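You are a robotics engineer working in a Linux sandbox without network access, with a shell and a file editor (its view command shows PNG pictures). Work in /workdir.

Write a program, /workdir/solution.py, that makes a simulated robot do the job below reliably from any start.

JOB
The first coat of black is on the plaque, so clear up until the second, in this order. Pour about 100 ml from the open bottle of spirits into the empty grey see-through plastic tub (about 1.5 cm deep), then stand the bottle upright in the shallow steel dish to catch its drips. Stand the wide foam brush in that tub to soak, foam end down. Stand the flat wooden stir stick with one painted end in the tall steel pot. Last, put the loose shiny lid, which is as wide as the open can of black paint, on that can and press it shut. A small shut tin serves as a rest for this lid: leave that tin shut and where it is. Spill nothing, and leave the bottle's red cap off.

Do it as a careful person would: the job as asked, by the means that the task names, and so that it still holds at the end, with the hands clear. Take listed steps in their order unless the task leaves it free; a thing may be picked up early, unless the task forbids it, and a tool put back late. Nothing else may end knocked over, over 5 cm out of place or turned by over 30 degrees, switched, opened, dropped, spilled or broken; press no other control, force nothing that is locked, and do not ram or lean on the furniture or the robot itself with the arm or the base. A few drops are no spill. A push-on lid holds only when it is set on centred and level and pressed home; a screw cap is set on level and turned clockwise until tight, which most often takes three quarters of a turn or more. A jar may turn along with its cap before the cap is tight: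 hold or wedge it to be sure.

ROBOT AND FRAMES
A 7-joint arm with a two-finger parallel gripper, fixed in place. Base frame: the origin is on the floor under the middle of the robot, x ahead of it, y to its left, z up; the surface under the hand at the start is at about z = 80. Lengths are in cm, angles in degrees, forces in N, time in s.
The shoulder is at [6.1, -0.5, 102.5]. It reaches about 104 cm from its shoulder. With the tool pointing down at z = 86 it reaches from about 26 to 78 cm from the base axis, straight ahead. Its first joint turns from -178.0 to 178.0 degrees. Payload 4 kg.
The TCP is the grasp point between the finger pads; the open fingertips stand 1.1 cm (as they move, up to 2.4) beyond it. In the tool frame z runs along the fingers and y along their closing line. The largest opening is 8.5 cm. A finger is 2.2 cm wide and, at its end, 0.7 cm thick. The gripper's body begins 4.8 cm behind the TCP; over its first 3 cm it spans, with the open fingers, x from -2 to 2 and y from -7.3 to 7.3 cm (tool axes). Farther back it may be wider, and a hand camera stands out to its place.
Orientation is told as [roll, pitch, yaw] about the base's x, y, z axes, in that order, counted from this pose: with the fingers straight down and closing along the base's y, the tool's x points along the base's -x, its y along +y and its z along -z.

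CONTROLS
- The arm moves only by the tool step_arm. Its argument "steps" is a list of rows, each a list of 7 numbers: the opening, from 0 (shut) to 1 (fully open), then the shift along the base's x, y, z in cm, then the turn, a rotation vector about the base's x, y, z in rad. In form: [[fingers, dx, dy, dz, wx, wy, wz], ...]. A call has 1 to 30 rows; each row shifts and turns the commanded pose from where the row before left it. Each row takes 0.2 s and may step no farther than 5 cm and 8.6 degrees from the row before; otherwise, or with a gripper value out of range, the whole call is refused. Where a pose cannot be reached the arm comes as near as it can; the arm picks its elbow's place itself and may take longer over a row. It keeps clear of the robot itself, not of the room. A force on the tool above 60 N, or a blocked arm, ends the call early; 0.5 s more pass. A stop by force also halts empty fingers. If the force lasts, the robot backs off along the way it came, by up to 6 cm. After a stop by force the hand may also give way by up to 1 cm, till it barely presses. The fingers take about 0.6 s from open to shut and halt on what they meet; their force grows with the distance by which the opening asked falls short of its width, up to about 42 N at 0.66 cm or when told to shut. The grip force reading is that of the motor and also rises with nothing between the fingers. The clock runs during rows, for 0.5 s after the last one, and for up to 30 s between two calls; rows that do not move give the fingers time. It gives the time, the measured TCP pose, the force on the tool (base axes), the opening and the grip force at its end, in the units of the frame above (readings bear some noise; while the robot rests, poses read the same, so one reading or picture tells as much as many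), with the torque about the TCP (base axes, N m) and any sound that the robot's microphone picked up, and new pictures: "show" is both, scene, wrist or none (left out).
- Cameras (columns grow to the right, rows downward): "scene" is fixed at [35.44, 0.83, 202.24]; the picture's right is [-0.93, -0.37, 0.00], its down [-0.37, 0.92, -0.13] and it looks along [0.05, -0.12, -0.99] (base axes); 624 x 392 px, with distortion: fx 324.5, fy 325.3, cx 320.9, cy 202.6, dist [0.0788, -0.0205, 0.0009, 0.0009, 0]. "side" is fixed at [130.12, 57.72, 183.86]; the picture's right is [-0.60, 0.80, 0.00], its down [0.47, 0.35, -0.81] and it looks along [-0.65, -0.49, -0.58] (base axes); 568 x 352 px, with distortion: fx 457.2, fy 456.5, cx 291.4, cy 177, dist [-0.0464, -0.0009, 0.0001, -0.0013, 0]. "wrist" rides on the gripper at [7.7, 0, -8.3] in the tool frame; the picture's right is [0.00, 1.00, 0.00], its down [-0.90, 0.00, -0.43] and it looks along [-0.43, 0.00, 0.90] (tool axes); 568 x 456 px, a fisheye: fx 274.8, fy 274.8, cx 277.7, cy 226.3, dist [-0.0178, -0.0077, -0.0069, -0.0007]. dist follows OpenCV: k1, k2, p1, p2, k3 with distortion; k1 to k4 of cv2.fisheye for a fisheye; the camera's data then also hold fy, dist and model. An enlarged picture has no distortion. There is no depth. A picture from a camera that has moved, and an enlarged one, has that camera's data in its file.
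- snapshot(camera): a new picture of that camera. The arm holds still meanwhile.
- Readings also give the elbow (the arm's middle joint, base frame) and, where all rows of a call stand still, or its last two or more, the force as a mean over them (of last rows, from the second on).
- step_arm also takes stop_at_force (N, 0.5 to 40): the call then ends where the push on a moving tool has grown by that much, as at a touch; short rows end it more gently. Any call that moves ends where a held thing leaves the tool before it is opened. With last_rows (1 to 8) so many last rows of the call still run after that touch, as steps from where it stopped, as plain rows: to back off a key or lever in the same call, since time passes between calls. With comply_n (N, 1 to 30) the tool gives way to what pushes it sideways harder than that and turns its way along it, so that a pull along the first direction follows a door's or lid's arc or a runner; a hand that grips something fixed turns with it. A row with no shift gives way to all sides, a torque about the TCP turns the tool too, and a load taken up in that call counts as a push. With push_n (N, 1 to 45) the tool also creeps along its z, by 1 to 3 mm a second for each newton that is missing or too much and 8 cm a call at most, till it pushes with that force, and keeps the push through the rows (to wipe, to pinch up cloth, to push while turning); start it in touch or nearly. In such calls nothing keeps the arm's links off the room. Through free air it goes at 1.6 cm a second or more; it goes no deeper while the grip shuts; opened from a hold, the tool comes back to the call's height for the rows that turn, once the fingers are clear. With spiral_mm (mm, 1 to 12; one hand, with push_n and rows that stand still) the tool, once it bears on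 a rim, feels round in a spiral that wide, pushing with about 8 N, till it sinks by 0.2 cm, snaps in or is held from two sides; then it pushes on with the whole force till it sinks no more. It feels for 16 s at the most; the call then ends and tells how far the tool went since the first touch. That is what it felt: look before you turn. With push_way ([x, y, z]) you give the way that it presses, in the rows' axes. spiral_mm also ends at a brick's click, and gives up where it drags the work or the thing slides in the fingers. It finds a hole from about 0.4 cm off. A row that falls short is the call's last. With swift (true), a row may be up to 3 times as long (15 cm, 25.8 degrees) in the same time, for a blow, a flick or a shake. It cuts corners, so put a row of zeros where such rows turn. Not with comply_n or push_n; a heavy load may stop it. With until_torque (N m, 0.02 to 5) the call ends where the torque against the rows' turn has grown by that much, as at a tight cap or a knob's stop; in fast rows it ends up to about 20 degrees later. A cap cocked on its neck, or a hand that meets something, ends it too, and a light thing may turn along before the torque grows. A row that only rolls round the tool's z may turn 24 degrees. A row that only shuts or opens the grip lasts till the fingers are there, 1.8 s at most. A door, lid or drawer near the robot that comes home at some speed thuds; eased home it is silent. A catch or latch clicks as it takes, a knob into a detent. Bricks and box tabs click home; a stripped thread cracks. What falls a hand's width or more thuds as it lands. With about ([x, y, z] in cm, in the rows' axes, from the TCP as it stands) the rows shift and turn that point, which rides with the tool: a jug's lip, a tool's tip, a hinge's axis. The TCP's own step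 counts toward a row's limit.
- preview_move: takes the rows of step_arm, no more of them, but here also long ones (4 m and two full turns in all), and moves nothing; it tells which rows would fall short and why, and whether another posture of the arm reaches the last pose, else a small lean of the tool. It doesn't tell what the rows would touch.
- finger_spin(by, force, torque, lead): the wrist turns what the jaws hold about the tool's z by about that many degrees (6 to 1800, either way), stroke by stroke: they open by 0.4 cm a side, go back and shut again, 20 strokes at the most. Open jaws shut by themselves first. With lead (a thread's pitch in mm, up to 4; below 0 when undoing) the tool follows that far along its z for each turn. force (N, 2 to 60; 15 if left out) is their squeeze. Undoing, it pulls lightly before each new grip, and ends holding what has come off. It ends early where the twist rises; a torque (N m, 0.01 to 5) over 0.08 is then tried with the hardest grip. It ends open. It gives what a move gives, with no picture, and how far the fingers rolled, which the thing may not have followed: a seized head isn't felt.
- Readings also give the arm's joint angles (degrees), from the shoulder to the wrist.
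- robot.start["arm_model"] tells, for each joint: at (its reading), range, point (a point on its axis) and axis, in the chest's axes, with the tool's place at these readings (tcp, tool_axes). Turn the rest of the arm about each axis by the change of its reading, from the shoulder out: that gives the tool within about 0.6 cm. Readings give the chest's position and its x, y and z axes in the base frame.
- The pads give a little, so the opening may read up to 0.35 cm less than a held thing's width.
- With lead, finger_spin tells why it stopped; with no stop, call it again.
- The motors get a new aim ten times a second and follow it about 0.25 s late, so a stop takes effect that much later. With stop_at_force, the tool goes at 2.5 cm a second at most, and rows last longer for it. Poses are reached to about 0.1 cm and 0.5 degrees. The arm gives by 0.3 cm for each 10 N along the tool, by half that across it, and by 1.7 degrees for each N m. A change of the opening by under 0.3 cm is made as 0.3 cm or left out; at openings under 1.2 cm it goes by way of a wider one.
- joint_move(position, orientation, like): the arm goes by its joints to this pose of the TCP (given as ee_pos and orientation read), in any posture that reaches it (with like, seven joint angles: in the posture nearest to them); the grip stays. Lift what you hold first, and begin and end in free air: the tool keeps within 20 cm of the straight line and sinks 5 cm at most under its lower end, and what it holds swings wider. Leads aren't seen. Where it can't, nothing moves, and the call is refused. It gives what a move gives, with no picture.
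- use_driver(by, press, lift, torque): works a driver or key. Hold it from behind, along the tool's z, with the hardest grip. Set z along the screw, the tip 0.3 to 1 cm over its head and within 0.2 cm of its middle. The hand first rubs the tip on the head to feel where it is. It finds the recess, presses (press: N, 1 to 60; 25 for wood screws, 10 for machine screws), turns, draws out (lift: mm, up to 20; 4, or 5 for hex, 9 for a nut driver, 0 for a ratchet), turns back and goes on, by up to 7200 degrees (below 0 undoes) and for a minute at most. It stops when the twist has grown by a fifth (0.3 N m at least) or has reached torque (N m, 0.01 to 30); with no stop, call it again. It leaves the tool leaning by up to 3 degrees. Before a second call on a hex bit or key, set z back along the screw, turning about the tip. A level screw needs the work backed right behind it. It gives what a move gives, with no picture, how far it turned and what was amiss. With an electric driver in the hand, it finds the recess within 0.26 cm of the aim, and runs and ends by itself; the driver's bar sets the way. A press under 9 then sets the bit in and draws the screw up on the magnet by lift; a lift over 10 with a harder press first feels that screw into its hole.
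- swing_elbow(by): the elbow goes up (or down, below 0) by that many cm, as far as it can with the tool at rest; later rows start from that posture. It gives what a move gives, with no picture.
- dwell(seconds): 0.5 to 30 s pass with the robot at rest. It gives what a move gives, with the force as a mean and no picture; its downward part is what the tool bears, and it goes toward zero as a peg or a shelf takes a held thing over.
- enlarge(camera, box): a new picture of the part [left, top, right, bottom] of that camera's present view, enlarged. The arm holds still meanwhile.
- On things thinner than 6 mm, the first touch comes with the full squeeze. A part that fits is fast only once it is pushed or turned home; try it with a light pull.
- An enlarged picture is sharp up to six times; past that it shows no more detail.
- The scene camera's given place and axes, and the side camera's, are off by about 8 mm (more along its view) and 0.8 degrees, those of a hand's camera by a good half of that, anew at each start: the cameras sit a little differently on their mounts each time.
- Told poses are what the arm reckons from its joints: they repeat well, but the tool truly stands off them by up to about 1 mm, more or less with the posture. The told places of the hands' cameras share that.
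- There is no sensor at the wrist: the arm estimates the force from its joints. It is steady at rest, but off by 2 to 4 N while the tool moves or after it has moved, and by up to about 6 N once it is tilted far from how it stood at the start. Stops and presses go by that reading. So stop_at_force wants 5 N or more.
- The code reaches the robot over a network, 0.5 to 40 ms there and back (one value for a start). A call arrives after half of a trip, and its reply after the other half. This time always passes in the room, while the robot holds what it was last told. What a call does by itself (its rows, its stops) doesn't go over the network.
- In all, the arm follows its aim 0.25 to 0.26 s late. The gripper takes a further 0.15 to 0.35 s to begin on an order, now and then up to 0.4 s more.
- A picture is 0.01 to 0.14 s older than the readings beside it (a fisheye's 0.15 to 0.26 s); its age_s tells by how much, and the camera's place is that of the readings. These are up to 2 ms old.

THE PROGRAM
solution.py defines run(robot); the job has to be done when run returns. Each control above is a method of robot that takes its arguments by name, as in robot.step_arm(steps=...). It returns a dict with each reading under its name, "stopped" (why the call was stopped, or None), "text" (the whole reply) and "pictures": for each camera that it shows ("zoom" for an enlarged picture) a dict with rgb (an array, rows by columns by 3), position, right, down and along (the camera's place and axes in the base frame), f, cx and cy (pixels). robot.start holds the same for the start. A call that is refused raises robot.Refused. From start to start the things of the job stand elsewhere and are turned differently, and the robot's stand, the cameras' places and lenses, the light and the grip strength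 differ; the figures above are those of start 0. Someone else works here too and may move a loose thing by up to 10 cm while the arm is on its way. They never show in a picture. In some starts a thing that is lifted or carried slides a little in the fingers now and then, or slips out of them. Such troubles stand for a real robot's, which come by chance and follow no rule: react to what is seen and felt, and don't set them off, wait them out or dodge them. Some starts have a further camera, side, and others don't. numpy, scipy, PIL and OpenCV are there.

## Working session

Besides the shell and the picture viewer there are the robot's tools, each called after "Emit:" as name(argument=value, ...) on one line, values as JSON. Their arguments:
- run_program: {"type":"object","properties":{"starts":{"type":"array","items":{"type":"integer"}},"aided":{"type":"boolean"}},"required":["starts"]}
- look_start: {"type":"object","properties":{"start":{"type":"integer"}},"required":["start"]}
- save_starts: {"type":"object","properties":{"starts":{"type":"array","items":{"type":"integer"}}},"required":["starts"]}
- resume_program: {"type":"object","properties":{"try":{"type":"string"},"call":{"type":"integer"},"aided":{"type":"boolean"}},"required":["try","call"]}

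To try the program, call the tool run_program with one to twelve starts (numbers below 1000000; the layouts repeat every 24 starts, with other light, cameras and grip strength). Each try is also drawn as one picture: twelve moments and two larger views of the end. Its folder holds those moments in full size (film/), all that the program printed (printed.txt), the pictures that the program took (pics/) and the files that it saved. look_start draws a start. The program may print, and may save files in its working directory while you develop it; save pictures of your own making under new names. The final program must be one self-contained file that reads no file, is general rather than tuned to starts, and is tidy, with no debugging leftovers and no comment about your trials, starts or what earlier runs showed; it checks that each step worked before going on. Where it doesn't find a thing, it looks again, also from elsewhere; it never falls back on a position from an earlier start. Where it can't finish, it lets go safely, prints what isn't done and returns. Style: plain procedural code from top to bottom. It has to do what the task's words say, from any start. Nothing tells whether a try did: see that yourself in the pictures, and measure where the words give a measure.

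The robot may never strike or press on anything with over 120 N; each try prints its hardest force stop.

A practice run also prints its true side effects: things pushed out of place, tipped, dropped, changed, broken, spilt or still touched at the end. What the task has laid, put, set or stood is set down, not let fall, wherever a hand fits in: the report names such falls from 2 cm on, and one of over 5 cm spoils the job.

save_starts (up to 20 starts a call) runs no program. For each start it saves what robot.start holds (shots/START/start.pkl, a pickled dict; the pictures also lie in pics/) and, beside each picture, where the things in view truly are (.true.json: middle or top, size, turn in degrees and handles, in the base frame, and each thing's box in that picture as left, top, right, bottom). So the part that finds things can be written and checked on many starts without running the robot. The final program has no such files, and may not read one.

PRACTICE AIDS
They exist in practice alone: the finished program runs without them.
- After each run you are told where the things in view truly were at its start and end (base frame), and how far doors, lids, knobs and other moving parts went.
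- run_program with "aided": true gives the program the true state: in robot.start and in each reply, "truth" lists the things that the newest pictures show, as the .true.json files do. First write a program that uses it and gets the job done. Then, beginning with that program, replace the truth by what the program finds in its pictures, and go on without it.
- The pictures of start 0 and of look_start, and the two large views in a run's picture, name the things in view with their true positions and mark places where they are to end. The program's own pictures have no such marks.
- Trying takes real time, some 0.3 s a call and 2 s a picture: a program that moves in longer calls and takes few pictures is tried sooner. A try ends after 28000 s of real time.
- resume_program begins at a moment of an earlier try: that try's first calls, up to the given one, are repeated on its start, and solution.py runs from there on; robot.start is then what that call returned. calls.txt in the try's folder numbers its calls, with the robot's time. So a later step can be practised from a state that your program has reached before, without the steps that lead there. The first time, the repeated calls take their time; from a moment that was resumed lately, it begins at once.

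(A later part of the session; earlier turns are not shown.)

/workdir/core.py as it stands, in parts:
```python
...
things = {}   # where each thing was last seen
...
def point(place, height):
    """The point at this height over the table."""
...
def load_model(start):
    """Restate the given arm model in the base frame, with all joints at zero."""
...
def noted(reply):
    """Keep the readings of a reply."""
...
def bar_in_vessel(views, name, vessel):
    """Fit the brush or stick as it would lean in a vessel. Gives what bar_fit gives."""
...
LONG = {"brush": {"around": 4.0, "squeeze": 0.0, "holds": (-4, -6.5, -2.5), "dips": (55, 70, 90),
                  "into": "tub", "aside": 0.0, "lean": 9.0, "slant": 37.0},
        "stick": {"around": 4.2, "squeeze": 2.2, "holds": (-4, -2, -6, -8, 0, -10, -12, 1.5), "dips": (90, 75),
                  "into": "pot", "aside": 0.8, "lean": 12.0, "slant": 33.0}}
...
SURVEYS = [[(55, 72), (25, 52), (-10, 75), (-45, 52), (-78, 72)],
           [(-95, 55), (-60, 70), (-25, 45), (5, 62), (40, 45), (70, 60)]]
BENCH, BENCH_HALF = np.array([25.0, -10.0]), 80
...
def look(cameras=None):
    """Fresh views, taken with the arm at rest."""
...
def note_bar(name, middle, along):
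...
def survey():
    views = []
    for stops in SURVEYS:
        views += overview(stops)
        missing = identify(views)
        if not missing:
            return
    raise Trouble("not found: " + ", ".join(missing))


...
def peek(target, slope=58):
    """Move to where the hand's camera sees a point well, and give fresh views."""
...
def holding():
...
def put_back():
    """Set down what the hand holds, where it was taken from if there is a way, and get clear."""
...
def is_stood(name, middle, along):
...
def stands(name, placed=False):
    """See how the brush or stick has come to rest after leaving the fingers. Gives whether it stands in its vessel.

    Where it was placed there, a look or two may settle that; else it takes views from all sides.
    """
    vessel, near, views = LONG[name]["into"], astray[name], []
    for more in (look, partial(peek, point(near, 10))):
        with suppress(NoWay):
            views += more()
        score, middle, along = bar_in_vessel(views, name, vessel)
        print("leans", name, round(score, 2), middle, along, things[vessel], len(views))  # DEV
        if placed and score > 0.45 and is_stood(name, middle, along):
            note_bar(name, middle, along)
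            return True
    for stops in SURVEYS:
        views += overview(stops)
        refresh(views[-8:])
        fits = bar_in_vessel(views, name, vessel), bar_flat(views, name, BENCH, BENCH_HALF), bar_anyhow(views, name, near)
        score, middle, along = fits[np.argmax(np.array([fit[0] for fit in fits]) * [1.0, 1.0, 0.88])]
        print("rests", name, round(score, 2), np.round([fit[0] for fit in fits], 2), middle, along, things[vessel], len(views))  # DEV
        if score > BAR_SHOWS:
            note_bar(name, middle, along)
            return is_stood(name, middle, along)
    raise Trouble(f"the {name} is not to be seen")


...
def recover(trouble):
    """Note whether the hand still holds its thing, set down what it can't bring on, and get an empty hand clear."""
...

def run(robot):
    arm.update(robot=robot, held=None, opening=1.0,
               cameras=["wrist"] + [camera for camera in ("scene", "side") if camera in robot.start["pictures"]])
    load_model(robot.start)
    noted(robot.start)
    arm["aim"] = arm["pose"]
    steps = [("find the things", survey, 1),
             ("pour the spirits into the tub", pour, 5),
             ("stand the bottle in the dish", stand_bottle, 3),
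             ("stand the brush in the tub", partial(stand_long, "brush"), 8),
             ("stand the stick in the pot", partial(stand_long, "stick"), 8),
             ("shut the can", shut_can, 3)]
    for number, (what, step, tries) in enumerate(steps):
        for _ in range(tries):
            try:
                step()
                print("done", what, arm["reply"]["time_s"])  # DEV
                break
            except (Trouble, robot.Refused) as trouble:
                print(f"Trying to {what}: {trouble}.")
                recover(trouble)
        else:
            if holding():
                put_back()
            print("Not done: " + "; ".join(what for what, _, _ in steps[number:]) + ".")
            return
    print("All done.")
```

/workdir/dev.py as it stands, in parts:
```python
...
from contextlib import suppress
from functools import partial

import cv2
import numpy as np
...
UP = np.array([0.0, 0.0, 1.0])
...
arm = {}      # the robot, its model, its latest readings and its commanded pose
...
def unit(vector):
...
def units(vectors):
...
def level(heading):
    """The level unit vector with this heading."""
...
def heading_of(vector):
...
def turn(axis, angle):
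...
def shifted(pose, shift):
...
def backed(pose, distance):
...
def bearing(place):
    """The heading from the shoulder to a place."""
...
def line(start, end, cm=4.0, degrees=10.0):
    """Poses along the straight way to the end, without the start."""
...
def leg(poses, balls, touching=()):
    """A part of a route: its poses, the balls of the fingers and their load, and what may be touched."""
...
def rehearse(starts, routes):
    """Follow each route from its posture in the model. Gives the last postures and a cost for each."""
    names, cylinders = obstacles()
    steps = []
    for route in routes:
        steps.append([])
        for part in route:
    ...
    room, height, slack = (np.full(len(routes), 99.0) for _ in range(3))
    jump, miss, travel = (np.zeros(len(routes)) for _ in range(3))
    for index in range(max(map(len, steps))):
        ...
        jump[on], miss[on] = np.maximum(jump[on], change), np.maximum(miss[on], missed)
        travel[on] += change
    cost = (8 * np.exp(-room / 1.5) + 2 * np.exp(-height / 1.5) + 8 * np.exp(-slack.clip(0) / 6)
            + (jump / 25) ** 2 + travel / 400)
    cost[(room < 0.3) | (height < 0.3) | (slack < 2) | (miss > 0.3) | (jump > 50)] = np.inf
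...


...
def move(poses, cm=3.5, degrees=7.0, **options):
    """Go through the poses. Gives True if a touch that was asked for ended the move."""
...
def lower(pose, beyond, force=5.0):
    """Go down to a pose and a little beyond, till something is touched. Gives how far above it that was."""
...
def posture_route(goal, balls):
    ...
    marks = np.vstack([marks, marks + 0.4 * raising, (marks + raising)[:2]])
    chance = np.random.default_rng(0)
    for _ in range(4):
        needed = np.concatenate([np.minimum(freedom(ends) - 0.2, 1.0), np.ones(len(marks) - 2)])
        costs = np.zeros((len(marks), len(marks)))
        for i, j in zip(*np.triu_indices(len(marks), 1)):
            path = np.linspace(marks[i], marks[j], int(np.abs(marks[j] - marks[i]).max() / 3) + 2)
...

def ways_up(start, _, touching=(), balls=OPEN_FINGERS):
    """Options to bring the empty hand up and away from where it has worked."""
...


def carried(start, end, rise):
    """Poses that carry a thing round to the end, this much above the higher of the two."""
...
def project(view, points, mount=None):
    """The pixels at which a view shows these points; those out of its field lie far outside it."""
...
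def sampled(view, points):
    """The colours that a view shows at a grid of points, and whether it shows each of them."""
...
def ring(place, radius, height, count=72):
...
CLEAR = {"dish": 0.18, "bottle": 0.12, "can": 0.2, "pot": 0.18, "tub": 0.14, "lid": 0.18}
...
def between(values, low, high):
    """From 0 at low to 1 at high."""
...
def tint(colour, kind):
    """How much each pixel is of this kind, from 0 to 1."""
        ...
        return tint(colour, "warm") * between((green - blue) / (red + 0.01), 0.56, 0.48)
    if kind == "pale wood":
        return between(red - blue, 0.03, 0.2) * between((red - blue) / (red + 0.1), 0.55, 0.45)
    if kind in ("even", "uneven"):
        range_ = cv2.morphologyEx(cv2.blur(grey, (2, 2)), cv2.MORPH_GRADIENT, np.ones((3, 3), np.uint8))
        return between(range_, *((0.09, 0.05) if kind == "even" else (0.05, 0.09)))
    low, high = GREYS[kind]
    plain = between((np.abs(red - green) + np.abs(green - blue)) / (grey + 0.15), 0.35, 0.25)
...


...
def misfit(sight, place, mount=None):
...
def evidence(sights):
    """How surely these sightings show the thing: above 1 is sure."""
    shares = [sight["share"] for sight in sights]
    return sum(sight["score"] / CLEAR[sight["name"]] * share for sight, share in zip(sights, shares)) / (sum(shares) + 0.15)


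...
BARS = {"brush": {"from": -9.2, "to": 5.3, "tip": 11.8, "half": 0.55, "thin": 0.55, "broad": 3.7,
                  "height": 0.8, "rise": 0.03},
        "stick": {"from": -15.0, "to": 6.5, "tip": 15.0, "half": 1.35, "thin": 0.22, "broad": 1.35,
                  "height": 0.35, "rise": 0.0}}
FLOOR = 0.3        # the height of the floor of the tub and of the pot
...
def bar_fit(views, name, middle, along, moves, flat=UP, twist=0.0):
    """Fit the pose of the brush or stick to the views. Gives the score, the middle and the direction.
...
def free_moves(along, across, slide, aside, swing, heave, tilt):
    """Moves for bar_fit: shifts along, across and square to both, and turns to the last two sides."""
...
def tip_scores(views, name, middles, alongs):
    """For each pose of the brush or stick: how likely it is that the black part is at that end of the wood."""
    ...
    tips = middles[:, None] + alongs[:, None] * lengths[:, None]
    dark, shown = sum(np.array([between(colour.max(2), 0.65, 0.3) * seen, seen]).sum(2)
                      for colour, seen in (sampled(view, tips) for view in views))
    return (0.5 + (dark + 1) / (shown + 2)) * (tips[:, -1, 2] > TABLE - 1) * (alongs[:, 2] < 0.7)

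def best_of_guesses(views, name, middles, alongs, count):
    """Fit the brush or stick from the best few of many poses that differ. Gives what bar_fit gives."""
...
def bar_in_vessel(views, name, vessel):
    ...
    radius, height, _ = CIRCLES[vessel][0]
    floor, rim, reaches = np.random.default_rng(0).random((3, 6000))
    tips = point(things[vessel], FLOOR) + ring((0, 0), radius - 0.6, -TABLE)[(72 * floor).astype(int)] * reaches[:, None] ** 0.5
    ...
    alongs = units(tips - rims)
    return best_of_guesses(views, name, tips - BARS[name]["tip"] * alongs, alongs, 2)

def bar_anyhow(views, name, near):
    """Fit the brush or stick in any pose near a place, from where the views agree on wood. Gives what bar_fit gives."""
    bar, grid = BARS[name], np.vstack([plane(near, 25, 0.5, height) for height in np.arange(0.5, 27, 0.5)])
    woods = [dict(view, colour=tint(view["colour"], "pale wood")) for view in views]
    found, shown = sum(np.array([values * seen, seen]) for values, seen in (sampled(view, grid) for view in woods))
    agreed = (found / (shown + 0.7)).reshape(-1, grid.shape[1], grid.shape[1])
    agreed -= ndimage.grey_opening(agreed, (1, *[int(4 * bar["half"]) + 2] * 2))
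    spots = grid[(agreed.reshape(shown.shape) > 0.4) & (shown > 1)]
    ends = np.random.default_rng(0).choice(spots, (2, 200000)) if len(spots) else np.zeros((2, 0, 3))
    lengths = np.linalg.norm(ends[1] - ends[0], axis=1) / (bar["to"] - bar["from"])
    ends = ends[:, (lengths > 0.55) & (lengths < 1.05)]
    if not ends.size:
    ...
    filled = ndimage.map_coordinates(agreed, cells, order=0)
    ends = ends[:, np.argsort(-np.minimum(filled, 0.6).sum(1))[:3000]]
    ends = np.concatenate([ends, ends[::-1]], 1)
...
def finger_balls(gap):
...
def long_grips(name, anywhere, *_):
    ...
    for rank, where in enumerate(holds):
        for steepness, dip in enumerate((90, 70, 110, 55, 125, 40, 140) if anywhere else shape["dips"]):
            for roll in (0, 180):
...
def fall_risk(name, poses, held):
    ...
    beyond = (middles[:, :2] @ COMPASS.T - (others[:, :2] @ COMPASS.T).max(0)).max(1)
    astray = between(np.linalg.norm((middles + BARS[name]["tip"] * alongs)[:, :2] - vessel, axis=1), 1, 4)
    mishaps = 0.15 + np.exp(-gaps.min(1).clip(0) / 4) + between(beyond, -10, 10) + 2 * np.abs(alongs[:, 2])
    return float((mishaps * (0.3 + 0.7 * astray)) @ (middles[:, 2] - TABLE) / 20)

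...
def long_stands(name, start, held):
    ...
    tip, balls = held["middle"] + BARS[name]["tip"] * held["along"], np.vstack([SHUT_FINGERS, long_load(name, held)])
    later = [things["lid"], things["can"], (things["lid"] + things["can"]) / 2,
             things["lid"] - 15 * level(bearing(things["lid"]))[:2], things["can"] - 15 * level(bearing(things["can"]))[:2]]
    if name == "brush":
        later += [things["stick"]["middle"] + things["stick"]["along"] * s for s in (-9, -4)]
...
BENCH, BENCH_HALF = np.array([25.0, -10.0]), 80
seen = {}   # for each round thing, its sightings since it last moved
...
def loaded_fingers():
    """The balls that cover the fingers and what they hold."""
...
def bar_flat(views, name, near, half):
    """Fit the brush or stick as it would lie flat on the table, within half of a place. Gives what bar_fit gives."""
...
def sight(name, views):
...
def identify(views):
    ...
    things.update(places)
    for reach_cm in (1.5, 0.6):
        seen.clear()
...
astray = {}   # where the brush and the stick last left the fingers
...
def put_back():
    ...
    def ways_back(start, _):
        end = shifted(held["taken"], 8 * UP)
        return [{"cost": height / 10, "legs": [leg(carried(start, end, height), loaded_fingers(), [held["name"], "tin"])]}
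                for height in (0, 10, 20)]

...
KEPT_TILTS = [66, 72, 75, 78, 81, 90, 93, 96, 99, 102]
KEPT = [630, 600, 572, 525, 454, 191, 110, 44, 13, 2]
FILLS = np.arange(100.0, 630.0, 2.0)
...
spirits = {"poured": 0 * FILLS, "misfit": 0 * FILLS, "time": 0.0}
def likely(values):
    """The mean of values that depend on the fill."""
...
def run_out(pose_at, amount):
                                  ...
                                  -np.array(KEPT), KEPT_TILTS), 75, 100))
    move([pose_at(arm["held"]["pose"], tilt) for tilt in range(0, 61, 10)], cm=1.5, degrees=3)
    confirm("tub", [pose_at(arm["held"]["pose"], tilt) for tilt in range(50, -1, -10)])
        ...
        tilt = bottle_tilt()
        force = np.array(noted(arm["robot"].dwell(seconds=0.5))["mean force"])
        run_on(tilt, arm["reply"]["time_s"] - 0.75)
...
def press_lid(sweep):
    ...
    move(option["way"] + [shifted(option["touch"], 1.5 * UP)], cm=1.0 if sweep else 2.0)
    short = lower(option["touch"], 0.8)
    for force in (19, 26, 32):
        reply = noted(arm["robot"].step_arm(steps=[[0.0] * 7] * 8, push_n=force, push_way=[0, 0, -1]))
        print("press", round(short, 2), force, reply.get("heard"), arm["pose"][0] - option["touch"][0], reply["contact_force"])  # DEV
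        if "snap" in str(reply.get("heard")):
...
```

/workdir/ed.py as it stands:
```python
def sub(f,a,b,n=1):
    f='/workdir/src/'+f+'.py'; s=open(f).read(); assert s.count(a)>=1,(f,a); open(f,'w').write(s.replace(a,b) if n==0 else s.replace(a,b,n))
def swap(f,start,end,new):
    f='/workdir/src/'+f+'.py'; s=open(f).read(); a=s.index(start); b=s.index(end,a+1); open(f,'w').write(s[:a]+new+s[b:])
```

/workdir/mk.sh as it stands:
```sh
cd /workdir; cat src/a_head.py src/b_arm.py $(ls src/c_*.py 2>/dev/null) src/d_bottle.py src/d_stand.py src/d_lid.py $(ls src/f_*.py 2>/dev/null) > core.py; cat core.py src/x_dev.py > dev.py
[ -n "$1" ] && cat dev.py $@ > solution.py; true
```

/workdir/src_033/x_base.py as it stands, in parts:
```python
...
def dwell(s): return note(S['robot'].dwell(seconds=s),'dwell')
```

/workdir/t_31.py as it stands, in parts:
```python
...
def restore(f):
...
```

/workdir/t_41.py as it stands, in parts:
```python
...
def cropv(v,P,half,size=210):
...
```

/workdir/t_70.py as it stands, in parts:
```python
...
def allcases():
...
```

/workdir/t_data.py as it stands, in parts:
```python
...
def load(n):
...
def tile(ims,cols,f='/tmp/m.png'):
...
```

View /tmp/m.png

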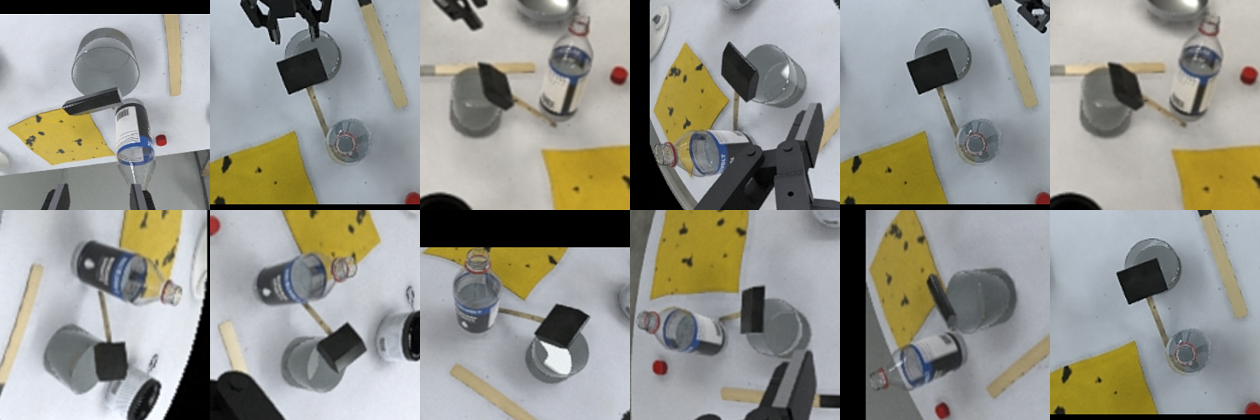

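```bash
cd /workdir && cat > /tmp/p.py <<'EOF'
from ed import *
sub('c_3find','''    if kind == "pale wood":
        return between(red - blue, 0.03, 0.2) * between((red - blue) / (red + 0.1), 0.55, 0.45)
''','''    if kind == "pale wood":
        return between(red - blue, 0.03, 0.2) * between((red - blue) / (red + 0.1), 0.55, 0.45)
    if kind == "lone wood":   # without the pale fringes of yellow and brown things
        deep = cv2.morphologyEx(between((red - blue) / (red + 0.1), 0.5, 0.6), cv2.MORPH_OPEN, np.ones((4, 4), np.uint8))
        return tint(colour, "pale wood") * (1 - cv2.dilate(deep, np.ones((7, 7), np.uint8)))
''')
sub('c_4long','woods = [dict(view, colour=tint(view["colour"], "pale wood")) for view in views]\n    found, shown = sum(np.array([values','woods = [dict(view, colour=tint(view["colour"], "lone wood")) for view in views]\n    found, shown = sum(np.array([values')
EOF
python /tmp/p.py; sh mk.sh; cat > /tmp/v.py <<'EOF'
import sys; sys.path.insert(0,'/workdir')
from t_60 import *
from t_41 import cropv, tile
d='runs/036_start152'; restore(d+'/state_74.pkl'); arm['held']=None
V=pickle.load(open('/tmp/V152.pkl','rb')); c=np.array([66.2,-20.6,86.4]); a=level(-137)*np.cos(np.radians(43))+UP*np.sin(np.radians(43))
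print(bar_anyhow(V,'brush',astray.get('brush',c)))
print(bar_fit(V,'brush',c,a,free_moves(a,unit(np.cross(UP,a)),1,.3,.04,.4,.05)), tip_scores(V,'brush',c[None],a[None]))
ims=[]
for k in('pale wood','lone wood'):
    ims+=[cropv(dict(v,rgb=np.dstack([(tint(v['colour'],k)*255).astype(np.uint8)]*3)),c,20) for v in V if 0<project(v,c)[0]<560 and 0<project(v,c)[1]<450][:12]
tile(ims,6)
EOF
python /tmp/v.py
```

```text
(0.2455896850832137, array([ 83.6 ,  -4.68, 106.61]), array([ 0.68, -0.73,  0.05]))
(0.3850500396281623, array([ 66.47, -20.27,  85.97]), array([-0.54, -0.49,  0.69])) [1.48]
```

View /tmp/m.png

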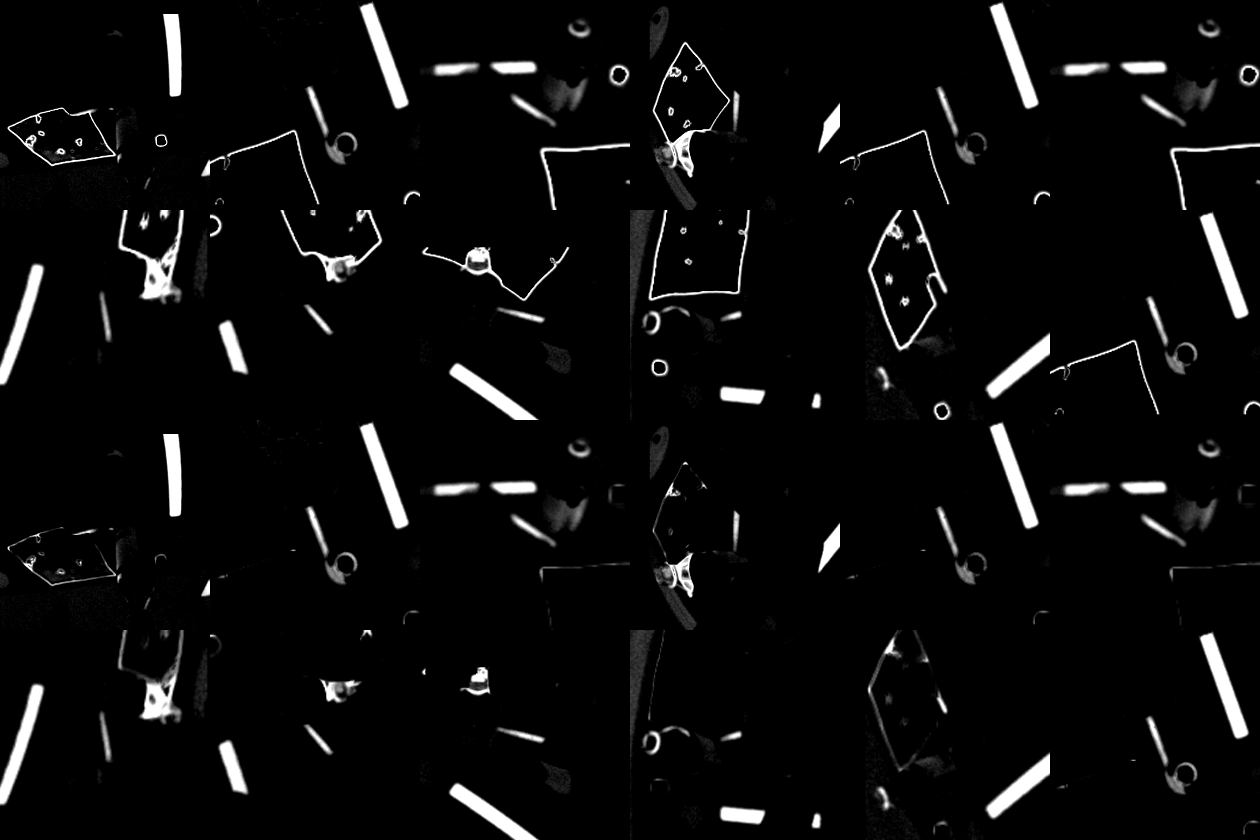

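```bash
cd /workdir && python - <<'EOF'
from ed import *
sub('c_4long','(agreed.reshape(shown.shape) > 0.4)','(agreed.reshape(shown.shape) > 0.25)')
sub('c_4long','(lengths > 0.55)','(lengths > 0.5)')
sub('c_4long','np.minimum(filled, 0.6)','np.minimum(filled, 0.5)')
EOF
sh mk.sh; cat > t_76.py <<'EOF'
from t_70 import *
cv2.setNumThreads(1); part=int(sys.argv[1])
def more():
    d='runs/036_start152'; restore(d+'/state_74.pkl'); arm['held']=None
    yield '152','brush',[pickle.load(open('/tmp/V152.pkl','rb'))],np.array([66.2,-20.6,86.4]),0,astray['brush']
    for x in allcases(): yield x
for i,(id,name,L,c,yaw,near) in enumerate(more()):
    if i%2!=part: continue
    for V in L:
        if len(V)>6:
            s,m,a=bar_anyhow(V,name,near); print(id,len(V),' -' if m is None else f" {100*s:.0f}"+('x' if np.linalg.norm(m-c)>2 else ''),end=' | ',flush=True)
EOF
export OMP_NUM_THREADS=1 OPENBLAS_NUM_THREADS=1; python t_76.py 0 > /tmp/a0.txt 2>&1 & python t_76.py 1 > /tmp/a1.txt 2>&1; wait; cat /tmp/a0.txt /tmp/a1.txt
```

```text
Traceback (most recent call last):
  File "/workdir/t_76.py", line 7, in <module>
    for i,(id,name,L,c,yaw,near) in enumerate(more()):
                                    ~~~~~~~~~^^^^^^^^
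  File "/workdir/t_76.py", line 5, in more
    yield '152','brush',[pickle.load(open('/tmp/V152.pkl','rb'))],np.array([66.2,-20.6,86.4]),0,astray['brush']
                                                                                                ~~~~~~^^^^^^^^^
KeyError: 'brush'
Traceback (most recent call last):
  File "/workdir/t_76.py", line 7, in <module>
    for i,(id,name,L,c,yaw,near) in enumerate(more()):
                                    ~~~~~~~~~^^^^^^^^
  File "/workdir/t_76.py", line 5, in more
    yield '152','brush',[pickle.load(open('/tmp/V152.pkl','rb'))],np.array([66.2,-20.6,86.4]),0,astray['brush']
                                                                                                ~~~~~~^^^^^^^^^
KeyError: 'brush'
```

```bash
cd /workdir && sed -i "s/astray\['brush'\]/np.array([58.3,-25,100])/" t_76.py; export OMP_NUM_THREADS=1 OPENBLAS_NUM_THREADS=1; python t_76.py 0 > /tmp/a0.txt 2>&1 & python t_76.py 1 > /tmp/a1.txt 2>&1; wait; cat /tmp/a0.txt /tmp/a1.txt
```

```text
152 13  38 | 032_start135 11  46 | 033_start136 9  47 | 48.0 11  67 | 48.2 11  64 | 51.0 11  62 | 52.0 11  67 | 52.2 11  80 | 53.0 11  63 | 53.2 11  68 | 54.0 11  57 | 54.2 11  81 | 54.4 11  73 | 55.1 11  44 | 55.3 11  65 | 56.1 11  68 | 56.3 11  54 | 67.1 11  78 | 033_start150 9  60 | 033_start150 7  54 | 033_start143 11  80 | 48.1 11  47 | 48.3 11  70 | 51.1 11  59 | 52.1 11  79 | 52.3 11  76 | 53.1 11  66 | 53.3 11  76 | 54.1 11  53 | 54.3 11  68 | 55.0 11  70 | 55.2 11  76 | 56.0 11  72 | 56.2 11  62 | 67.0 11  67 | 
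```

```bash
cd /workdir && cat > /tmp/p.py <<'EOF'
from ed import *
swap('f_2steps','''    vessel, near, views = LONG[name]["into"], astray[name], []''','''    for stops in SURVEYS:''','''    vessel, near, views = LONG[name]["into"], astray[name], look()
    with suppress(NoWay):
        views += peek(point(near, 10))
    score, middle, along = bar_in_vessel(views, name, vessel)
    print("leans", name, round(score, 2), middle, along, things[vessel], len(views))  # DEV
    if placed and score > 0.45 and is_stood(name, middle, along):
        note_bar(name, middle, along)
        return True
''')
sub('f_2steps','Where it was placed there, a look or two may settle that; else it takes views from all sides.','If it was placed there, two looks may settle that; else it takes views from all sides.')
sub('f_1look','(40, 45), (70, 60)]]','(35, 45), (60, 58)]]')
s=open('/workdir/src/f_2steps.py').read()
s=s[:s.index('def run(robot):')]+'''def attempt(what, step, tries):
    """Try a step till it has worked. Gives whether it has."""
    troubles = (Trouble, arm["robot"].Refused)
    for _ in range(tries):
        try:
            step()
            print("done", what, arm["reply"]["time_s"])  # DEV
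            return True
        except troubles as trouble:
            print(f"Trying to {what}: {trouble}.")
            with suppress(*troubles):
                recover(trouble)
    with suppress(*troubles):
        if holding():
            put_back()
    return False


def run(robot):
    arm.update(robot=robot, held=None, opening=1.0,
               cameras=["wrist"] + [camera for camera in ("scene", "side") if camera in robot.start["pictures"]])
    load_model(robot.start)
    noted(robot.start)
    arm["aim"] = arm["pose"]
    steps = [("find the things", survey, 2),
             ("pour the spirits into the tub", pour, 6),
             ("stand the bottle in the dish", stand_bottle, 4),
             ("stand the brush in the tub", partial(stand_long, "brush"), 10),
             ("stand the stick in the pot", partial(stand_long, "stick"), 10),
             ("shut the can", shut_can, 4)]
    for number, step in enumerate(steps):
        if not attempt(*step):
            print("Not done: " + "; ".join(what for what, _, _ in steps[number:]) + ".")
            return
    print("All done.")
'''
open('/workdir/src/f_2steps.py','w').write(s)
EOF
python /tmp/p.py; cat > fin.sh <<'EOF'
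cd /workdir; sh mk.sh; grep -v "# DEV$" core.py | cat -s > /tmp/f.py; python - <<'PY'
import re,ast
s=open('/workdir/core.py').read()
s=''.join(l for l in s.splitlines(True) if not l.rstrip().endswith('# DEV'))
s=re.sub(r'\n{4,}','\n\n\n',s)
open('/workdir/final.py','w').write(s)
t=ast.parse(s); names=[n.id for n in ast.walk(t) if isinstance(n,ast.Name) and isinstance(n.ctx,ast.Load)]
top=[n.name for n in t.body if isinstance(n,(ast.FunctionDef,ast.ClassDef))]+[x.id for n in t.body if isinstance(n,ast.Assign) for g in n.targets for x in ast.walk(g) if isinstance(x,ast.Name)]
top+=[(a.asname or a.name) for n in t.body if isinstance(n,(ast.Import,ast.ImportFrom)) for a in n.names]
print('unused',[n for n in top if n not in names and n!='run'])
for f in ast.walk(t):
    if isinstance(f,ast.FunctionDef):
        st={n.id for n in ast.walk(f) if isinstance(n,ast.Name) and isinstance(n.ctx,ast.Store)}|{a.arg for a in f.args.args}
        ld={n.id for n in ast.walk(f) if isinstance(n,ast.Name) and isinstance(n.ctx,ast.Load)}
        if st-ld-{'_'}: print('unused in',f.name,st-ld-{'_'})
        if (st-{'_'})&set(top): print('shadows in',f.name,st&set(top))
L=s.splitlines(); print(len(L),'lines; long:',[(i+1,len(l)) for i,l in enumerate(L) if len(l)>120])
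PY
EOF
sh fin.sh
```

```text
unused []
shadows in postures {'reach'}
shadows in rehearse {'travel'}
shadows in posture_route {'rise'}
shadows in ways_up {'rise'}
shadows in carried {'rise'}
shadows in sighting {'reach'}
shadows in search {'weight'}
shadows in misfit {'sight'}
shadows in place_from {'sight'}
shadows in pinned {'reach', 'sight'}
shadows in evidence {'sight'}
shadows in calibrate {'sight'}
shadows in table_maps {'weight'}
shadows in bar_fit {'weight'}
shadows in tip_scores {'seen'}
shadows in bar_anyhow {'seen'}
shadows in bottle_load {'grip'}
shadows in pour_pose {'grip'}
shadows in pours {'rise', 'grip'}
shadows in bottle_stands {'rise', 'grip'}
shadows in fall_risk {'astray'}
shadows in long_carries {'rise'}
shadows in lid_sets {'rise'}
shadows in record {'sight'}
shadows in recalibrate {'sight'}
shadows in locate {'sight'}
shadows in identify {'sight'}
unused in press_lid {'short'}
shadows in misfits {'sight'}
shadows in scores {'weight'}
2021 lines; long: [(688, 121), (764, 124), (827, 122), (941, 123), (955, 128), (1025, 128), (1114, 122), (1130, 121), (1198, 123), (1209, 124), (1219, 124), (1233, 123), (1384, 124), (1412, 124), (1464, 127), (1504, 128), (1630, 122), (1728, 124), (1833, 124), (1874, 122)]
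```

```bash
cd /workdir && for f in src/[a-df]_*.py src/e19.py src/e20.py src/e21.py src/x_dev.py; do sed -i -E 's/\breach\(/go_to(/g; s/(^|[ (])rise\(/\1withdraw(/g; s/\bweight\(/pause(/g; s/\bsight\(/sighted(/g; s/\bgrip\(/grasp(/g' $f; done; sed -i "s/'grip')/'grasp')/" src/e19.py; python - <<'EOF'
from ed import *
swap('b_arm','def pause','def ways_up','''def pause(seconds):
    """Rest, and give the mean force on the tool."""
    return np.array(noted(arm["robot"].dwell(seconds=seconds))["mean force"])


''')
sub('f_2steps','force = np.array(noted(arm["robot"].dwell(seconds=0.5))["mean force"])','force = pause(0.5)')
sub('b_arm','jump, miss, travel =','jump, miss, turning ='); sub('b_arm','travel[on] +=','turning[on] +='); sub('b_arm','travel / 400','turning / 400')
sub('c_4long','''np.array([between(colour.max(2), 0.65, 0.3) * seen, seen]).sum(2)
                      for colour, seen in''','''np.array([between(colour.max(2), 0.65, 0.3) * shows, shows]).sum(2)
                      for colour, shows in''')
sub('c_4long','''    woods = [dict(view, colour=tint(view["colour"], "lone wood")) for view in views]
    found, shown = sum(np.array([values * seen, seen]) for values, seen in (sampled(view, grid) for view in woods))
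''','''    woods = (sampled(dict(view, colour=tint(view["colour"], "lone wood")), grid) for view in views)
    found, shown = sum(np.array([values * shows, shows]) for values, shows in woods)
''')
sub('d_stand','    astray = between','    beside = between'); sub('d_stand','0.7 * astray','0.7 * beside')
sub('f_2steps','''    short = lower(option["touch"], 0.8)''','''    lower(option["touch"], 0.8)'''); sub('f_2steps','"press", round(short, 2), force','"press", force')
EOF
sh fin.sh; awk 'length>120{print NR": "$0}' final.py
```

```text
unused []
2021 lines; long: [(688, 121), (764, 124), (827, 122), (941, 123), (955, 128), (1025, 128), (1114, 122), (1130, 121), (1198, 123), (1209, 124), (1219, 124), (1233, 123), (1384, 124), (1412, 124), (1464, 127), (1504, 128), (1630, 122), (1728, 124), (1833, 124), (1874, 122)]
688:         deep = cv2.morphologyEx(between((red - blue) / (red + 0.1), 0.5, 0.6), cv2.MORPH_OPEN, np.ones((4, 4), np.uint8))
764:     return sum(sight["score"] / CLEAR[sight["name"]] * share for sight, share in zip(sights, shares)) / (sum(shares) + 0.15)
827:         kinds = [tint(colour, "pale wood"), tint(colour, "warm"), between(colour.max(2), 0.6, 0.35), tint(colour, "wood")]
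941:     found, shown = sum(bar_scores(view, tint(view["colour"], "pale wood"), name, middles, alongs, flats) for view in views)
955:     tips = point(things[vessel], FLOOR) + ring((0, 0), radius - 0.6, -TABLE)[(72 * floor).astype(int)] * reaches[:, None] ** 0.5
1025:     wall = np.array([point(place, 0) + (radius - 0.2) * level(heading_of(place - eye[:2]) + angle) for angle in range(-50, 51)])
1114:            (0, 1.0, 0.55, 0, 0), (0, 1.0, 0.55, -14, 0), (0, 1.0, 0.55, 14, 0), (0, 1.0, 0.2, 0, 0), (0, 1.0, 0.4, 0, 12)]
1130:     holds = sorted(np.arange(BARS[name]["from"] + 1, BARS[name]["to"] - 1, 1.5), key=abs) if anywhere else shape["holds"]
1198:         tcps[:, 2] = np.interp(share[:, 0], [0, 0.2, 0.8, 1], [first, first + rise, last + rise, last]) - tools[:, 2] @ tip
1209:             leg(line(start, over), balls, [name, LONG[name]["into"]]), leg([laid], balls + [0, 0, 0, 1], [name, "table"])]})
1219:              things["lid"] - 15 * level(bearing(things["lid"]))[:2], things["can"] - 15 * level(bearing(things["can"]))[:2]]
1233:             letting_go = leg(line(above, stood) + line(stood, backed(stood, 7)), finger_balls(shape["around"] + 1), [name])
1384:     if np.median([np.linalg.norm(misfit(sight, things[name])) * sight["doubt"] * sight["grain"] for sight in sights]) > 0.6:
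1412:     """Bring the pose of the lying brush or stick up to date: as it was, or flat on the table. Gives whether it was seen."""
1464:             sights = [sighting(view, name, things[name], reach_cm * (1 if view["camera"] == "wrist" else 2)) for view in views]
1504:     for axes, ray in [(turn(UP, swing) @ stance, ray) for swing in (0, -35, 35, -70, 70) for stance in stances for ray in rays]:
1630:         return [{"cost": height / 10, "legs": [leg(carried(start, end, height), loaded_fingers(), [held["name"], "tin"])]}
1728:     aim = float(np.clip(np.interp(-FILLS[spirits["misfit"] < spirits["misfit"].min() + 6].max() + likely(spirits["poured"]),
1833:     held = dict(option["held"], middle=option["held"]["middle"] + option["hold"][1].T @ (option["hold"][0] - arm["aim"][0]))
1874:         fits = bar_in_vessel(views, name, vessel), bar_flat(views, name, BENCH, BENCH_HALF), bar_anyhow(views, name, near)
```

```bash
cd /workdir && cat > /tmp/p.py <<'EOF'
from ed import *
sub('c_3find','''        deep = cv2.morphologyEx(between((red - blue) / (red + 0.1), 0.5, 0.6), cv2.MORPH_OPEN, np.ones((4, 4), np.uint8))
''','''        deep = between((red - blue) / (red + 0.1), 0.5, 0.6)
        deep = cv2.morphologyEx(deep, cv2.MORPH_OPEN, np.ones((4, 4), np.uint8))
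''')
sub('c_3find','''    shares = [sight["share"] for sight in sights]
    return sum(sight["score"] / CLEAR[sight["name"]] * share for sight, share in zip(sights, shares)) / (sum(shares) + 0.15)
''','''    total = sum(sight["score"] / CLEAR[sight["name"]] * sight["share"] for sight in sights)
    return total / (sum(sight["share"] for sight in sights) + 0.15)
''')
sub('c_4long','''kinds = [tint(colour, "pale wood"), tint(colour, "warm"), between(colour.max(2), 0.6, 0.35), tint(colour, "wood")]''',
'''kinds = [tint(colour, "pale wood"), tint(colour, "warm"),
                 between(colour.max(2), 0.6, 0.35), tint(colour, "wood")]''')
sub('c_4long','''name, middles, alongs, flats) for view in views)''','''name, middles, alongs, flats)
                       for view in views)''')
swap('c_4long','''    floor, rim, reaches =''','''    return best_of_guesses(views, name, tips''','''    chance = np.random.default_rng(0)
    floor = np.vstack([ring(things[vessel], (radius - 0.6) * share ** 0.5, FLOOR) for share in np.linspace(0, 1, 20)])
    tips = chance.choice(floor, 6000)
    alongs = units(tips - chance.choice(ring(things[vessel], radius - 0.6, height, 180), len(tips)))
''')
sub('c_5held','''    wall = np.array([point(place, 0) + (radius - 0.2) * level(heading_of(place - eye[:2]) + angle) for angle in range(-50, 51)])
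    wall = wall + heights[:, None, None] * UP
''','''    outwards = np.array([level(heading_of(place - eye[:2]) + angle) for angle in range(-50, 51)])
    wall = point(place, 0) + (radius - 0.2) * outwards + heights[:, None, None] * UP
''')
sub('d_stand','''(0, 1.0, 0.55, 14, 0), (0, 1.0, 0.2, 0, 0), (0, 1.0, 0.4, 0, 12)]''','''(0, 1.0, 0.55, 14, 0), (0, 1.0, 0.2, 0, 0),
           (0, 1.0, 0.4, 0, 12)]''')
sub('d_stand','''    holds = sorted(np.arange(BARS[name]["from"] + 1, BARS[name]["to"] - 1, 1.5), key=abs) if anywhere else shape["holds"]
    fingers, options = finger_balls(shape["around"]), []
''','''    holds, dips, fingers, options = shape["holds"], shape["dips"], finger_balls(shape["around"]), []
    if anywhere:
        holds = sorted(np.arange(BARS[name]["from"] + 1, BARS[name]["to"] - 1, 1.5), key=abs)
        dips = (90, 70, 110, 55, 125, 40, 140)
''')
sub('d_stand','enumerate((90, 70, 110, 55, 125, 40, 140) if anywhere else shape["dips"])','enumerate(dips)')
sub('d_stand','''        tcps[:, 2] = np.interp(share[:, 0], [0, 0.2, 0.8, 1], [first, first + rise, last + rise, last]) - tools[:, 2] @ tip
''','''        tip_heights = np.interp(share[:, 0], [0, 0.2, 0.8, 1], [first, first + rise, last + rise, last])
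        tcps[:, 2] = tip_heights - tools[:, 2] @ tip
''')
sub('d_stand','''LONG[name]["into"]]), leg([laid]''','''LONG[name]["into"]]),
            leg([laid]''')
swap('d_stand','''    later = [things["lid"]''','''    if name == "brush":''','''    later = [things["lid"], things["can"], (things["lid"] + things["can"]) / 2]   # where the hand has yet to go
    later += [place - 15 * level(bearing(place))[:2] for place in later[:2]]
''')
sub('d_stand','''            letting_go = leg(line(above, stood) + line(stood, backed(stood, 7)), finger_balls(shape["around"] + 1), [name])
''','''            letting_go = leg(line(above, stood) + line(stood, backed(stood, 7)),
                             finger_balls(shape["around"] + 1), [name])
''')
sub('f_1look','''    if np.median([np.linalg.norm(misfit(sight, things[name])) * sight["doubt"] * sight["grain"] for sight in sights]) > 0.6:
''','''    shifts = [np.linalg.norm(misfit(sight, things[name])) * sight["doubt"] * sight["grain"] for sight in sights]
    if np.median(shifts) > 0.6:
''')
sub('f_1look','"""Bring the pose of the lying brush or stick up to date: as it was, or flat on the table. Gives whether it was seen."""','"""Update the pose of the brush or stick: lying as it was, or flat on the table. Gives whether it was seen."""')
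sub('f_1look','for reach_cm in (1.5, 0.6)','for reach in (1.5, 0.6)')
sub('f_1look','''reach_cm * (1 if view["camera"] == "wrist" else 2)) for view in views]''','''reach * (1 if view["camera"] == "wrist" else 2))
                      for view in views]''')
sub('f_1look','''    for axes, ray in [(turn(UP, swing) @ stance, ray) for swing in (0, -35, 35, -70, 70) for stance in stances for ray in rays]:
''','''    for axes, ray in product([turn(UP, swing) @ stance for swing in (0, -35, 35, -70, 70) for stance in stances], rays):
''')
sub('a_head','from functools import partial\n','from functools import partial\nfrom itertools import product\n')
sub('f_2steps','''        end = shifted(held["taken"], 8 * UP)
        return [{"cost": height / 10, "legs": [leg(carried(start, end, height), loaded_fingers(), [held["name"], "tin"])]}
''','''        end, touching = shifted(held["taken"], 8 * UP), [held["name"], "tin"]
        return [{"cost": height / 10, "legs": [leg(carried(start, end, height), loaded_fingers(), touching)]}
''')
swap('f_2steps','''    aim = float(np.clip(np.interp(-FILLS''','''    move([pose_at''','''    most_left = FILLS[spirits["misfit"] < spirits["misfit"].min() + 6].max() - likely(spirits["poured"])
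    aim = float(np.clip(np.interp(most_left, KEPT[::-1], KEPT_TILTS[::-1]), 75, 100))
''')
sub('f_2steps','''    held = dict(option["held"], middle=option["held"]["middle"] + option["hold"][1].T @ (option["hold"][0] - arm["aim"][0]))
''','''    off_plan = option["hold"][1].T @ (option["hold"][0] - arm["aim"][0])
    held = dict(option["held"], middle=option["held"]["middle"] + off_plan)
''')
sub('f_2steps','''fits = bar_in_vessel(views, name, vessel), bar_flat(views, name, BENCH, BENCH_HALF), bar_anyhow(views, name, near)''','''fits = [bar_in_vessel(views, name, vessel), bar_flat(views, name, BENCH, BENCH_HALF),
                bar_anyhow(views, name, near)]''')
sub('b_arm','''def go_to(pose, cm=1.5):
    """Go to a pose in free air, then take out what the arm stands off it."""
    move([pose], cm)''','''def go_to(pose):
    """Go to a pose in free air, then take out what the arm stands off it."""
    move([pose], cm=1.5)''')
EOF
python /tmp/p.py; sh fin.sh; grep -n "go_to(" final.py; sh mk.sh src/e19.py
```

```text
unused []
2035 lines; long: []
328:def go_to(pose):
1726:    go_to(option["ready"])
1802:    go_to(option["above"])
1942:        go_to(option["ready"])
1951:    go_to(shifted(option["laid"], 0.8 * UP))
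```

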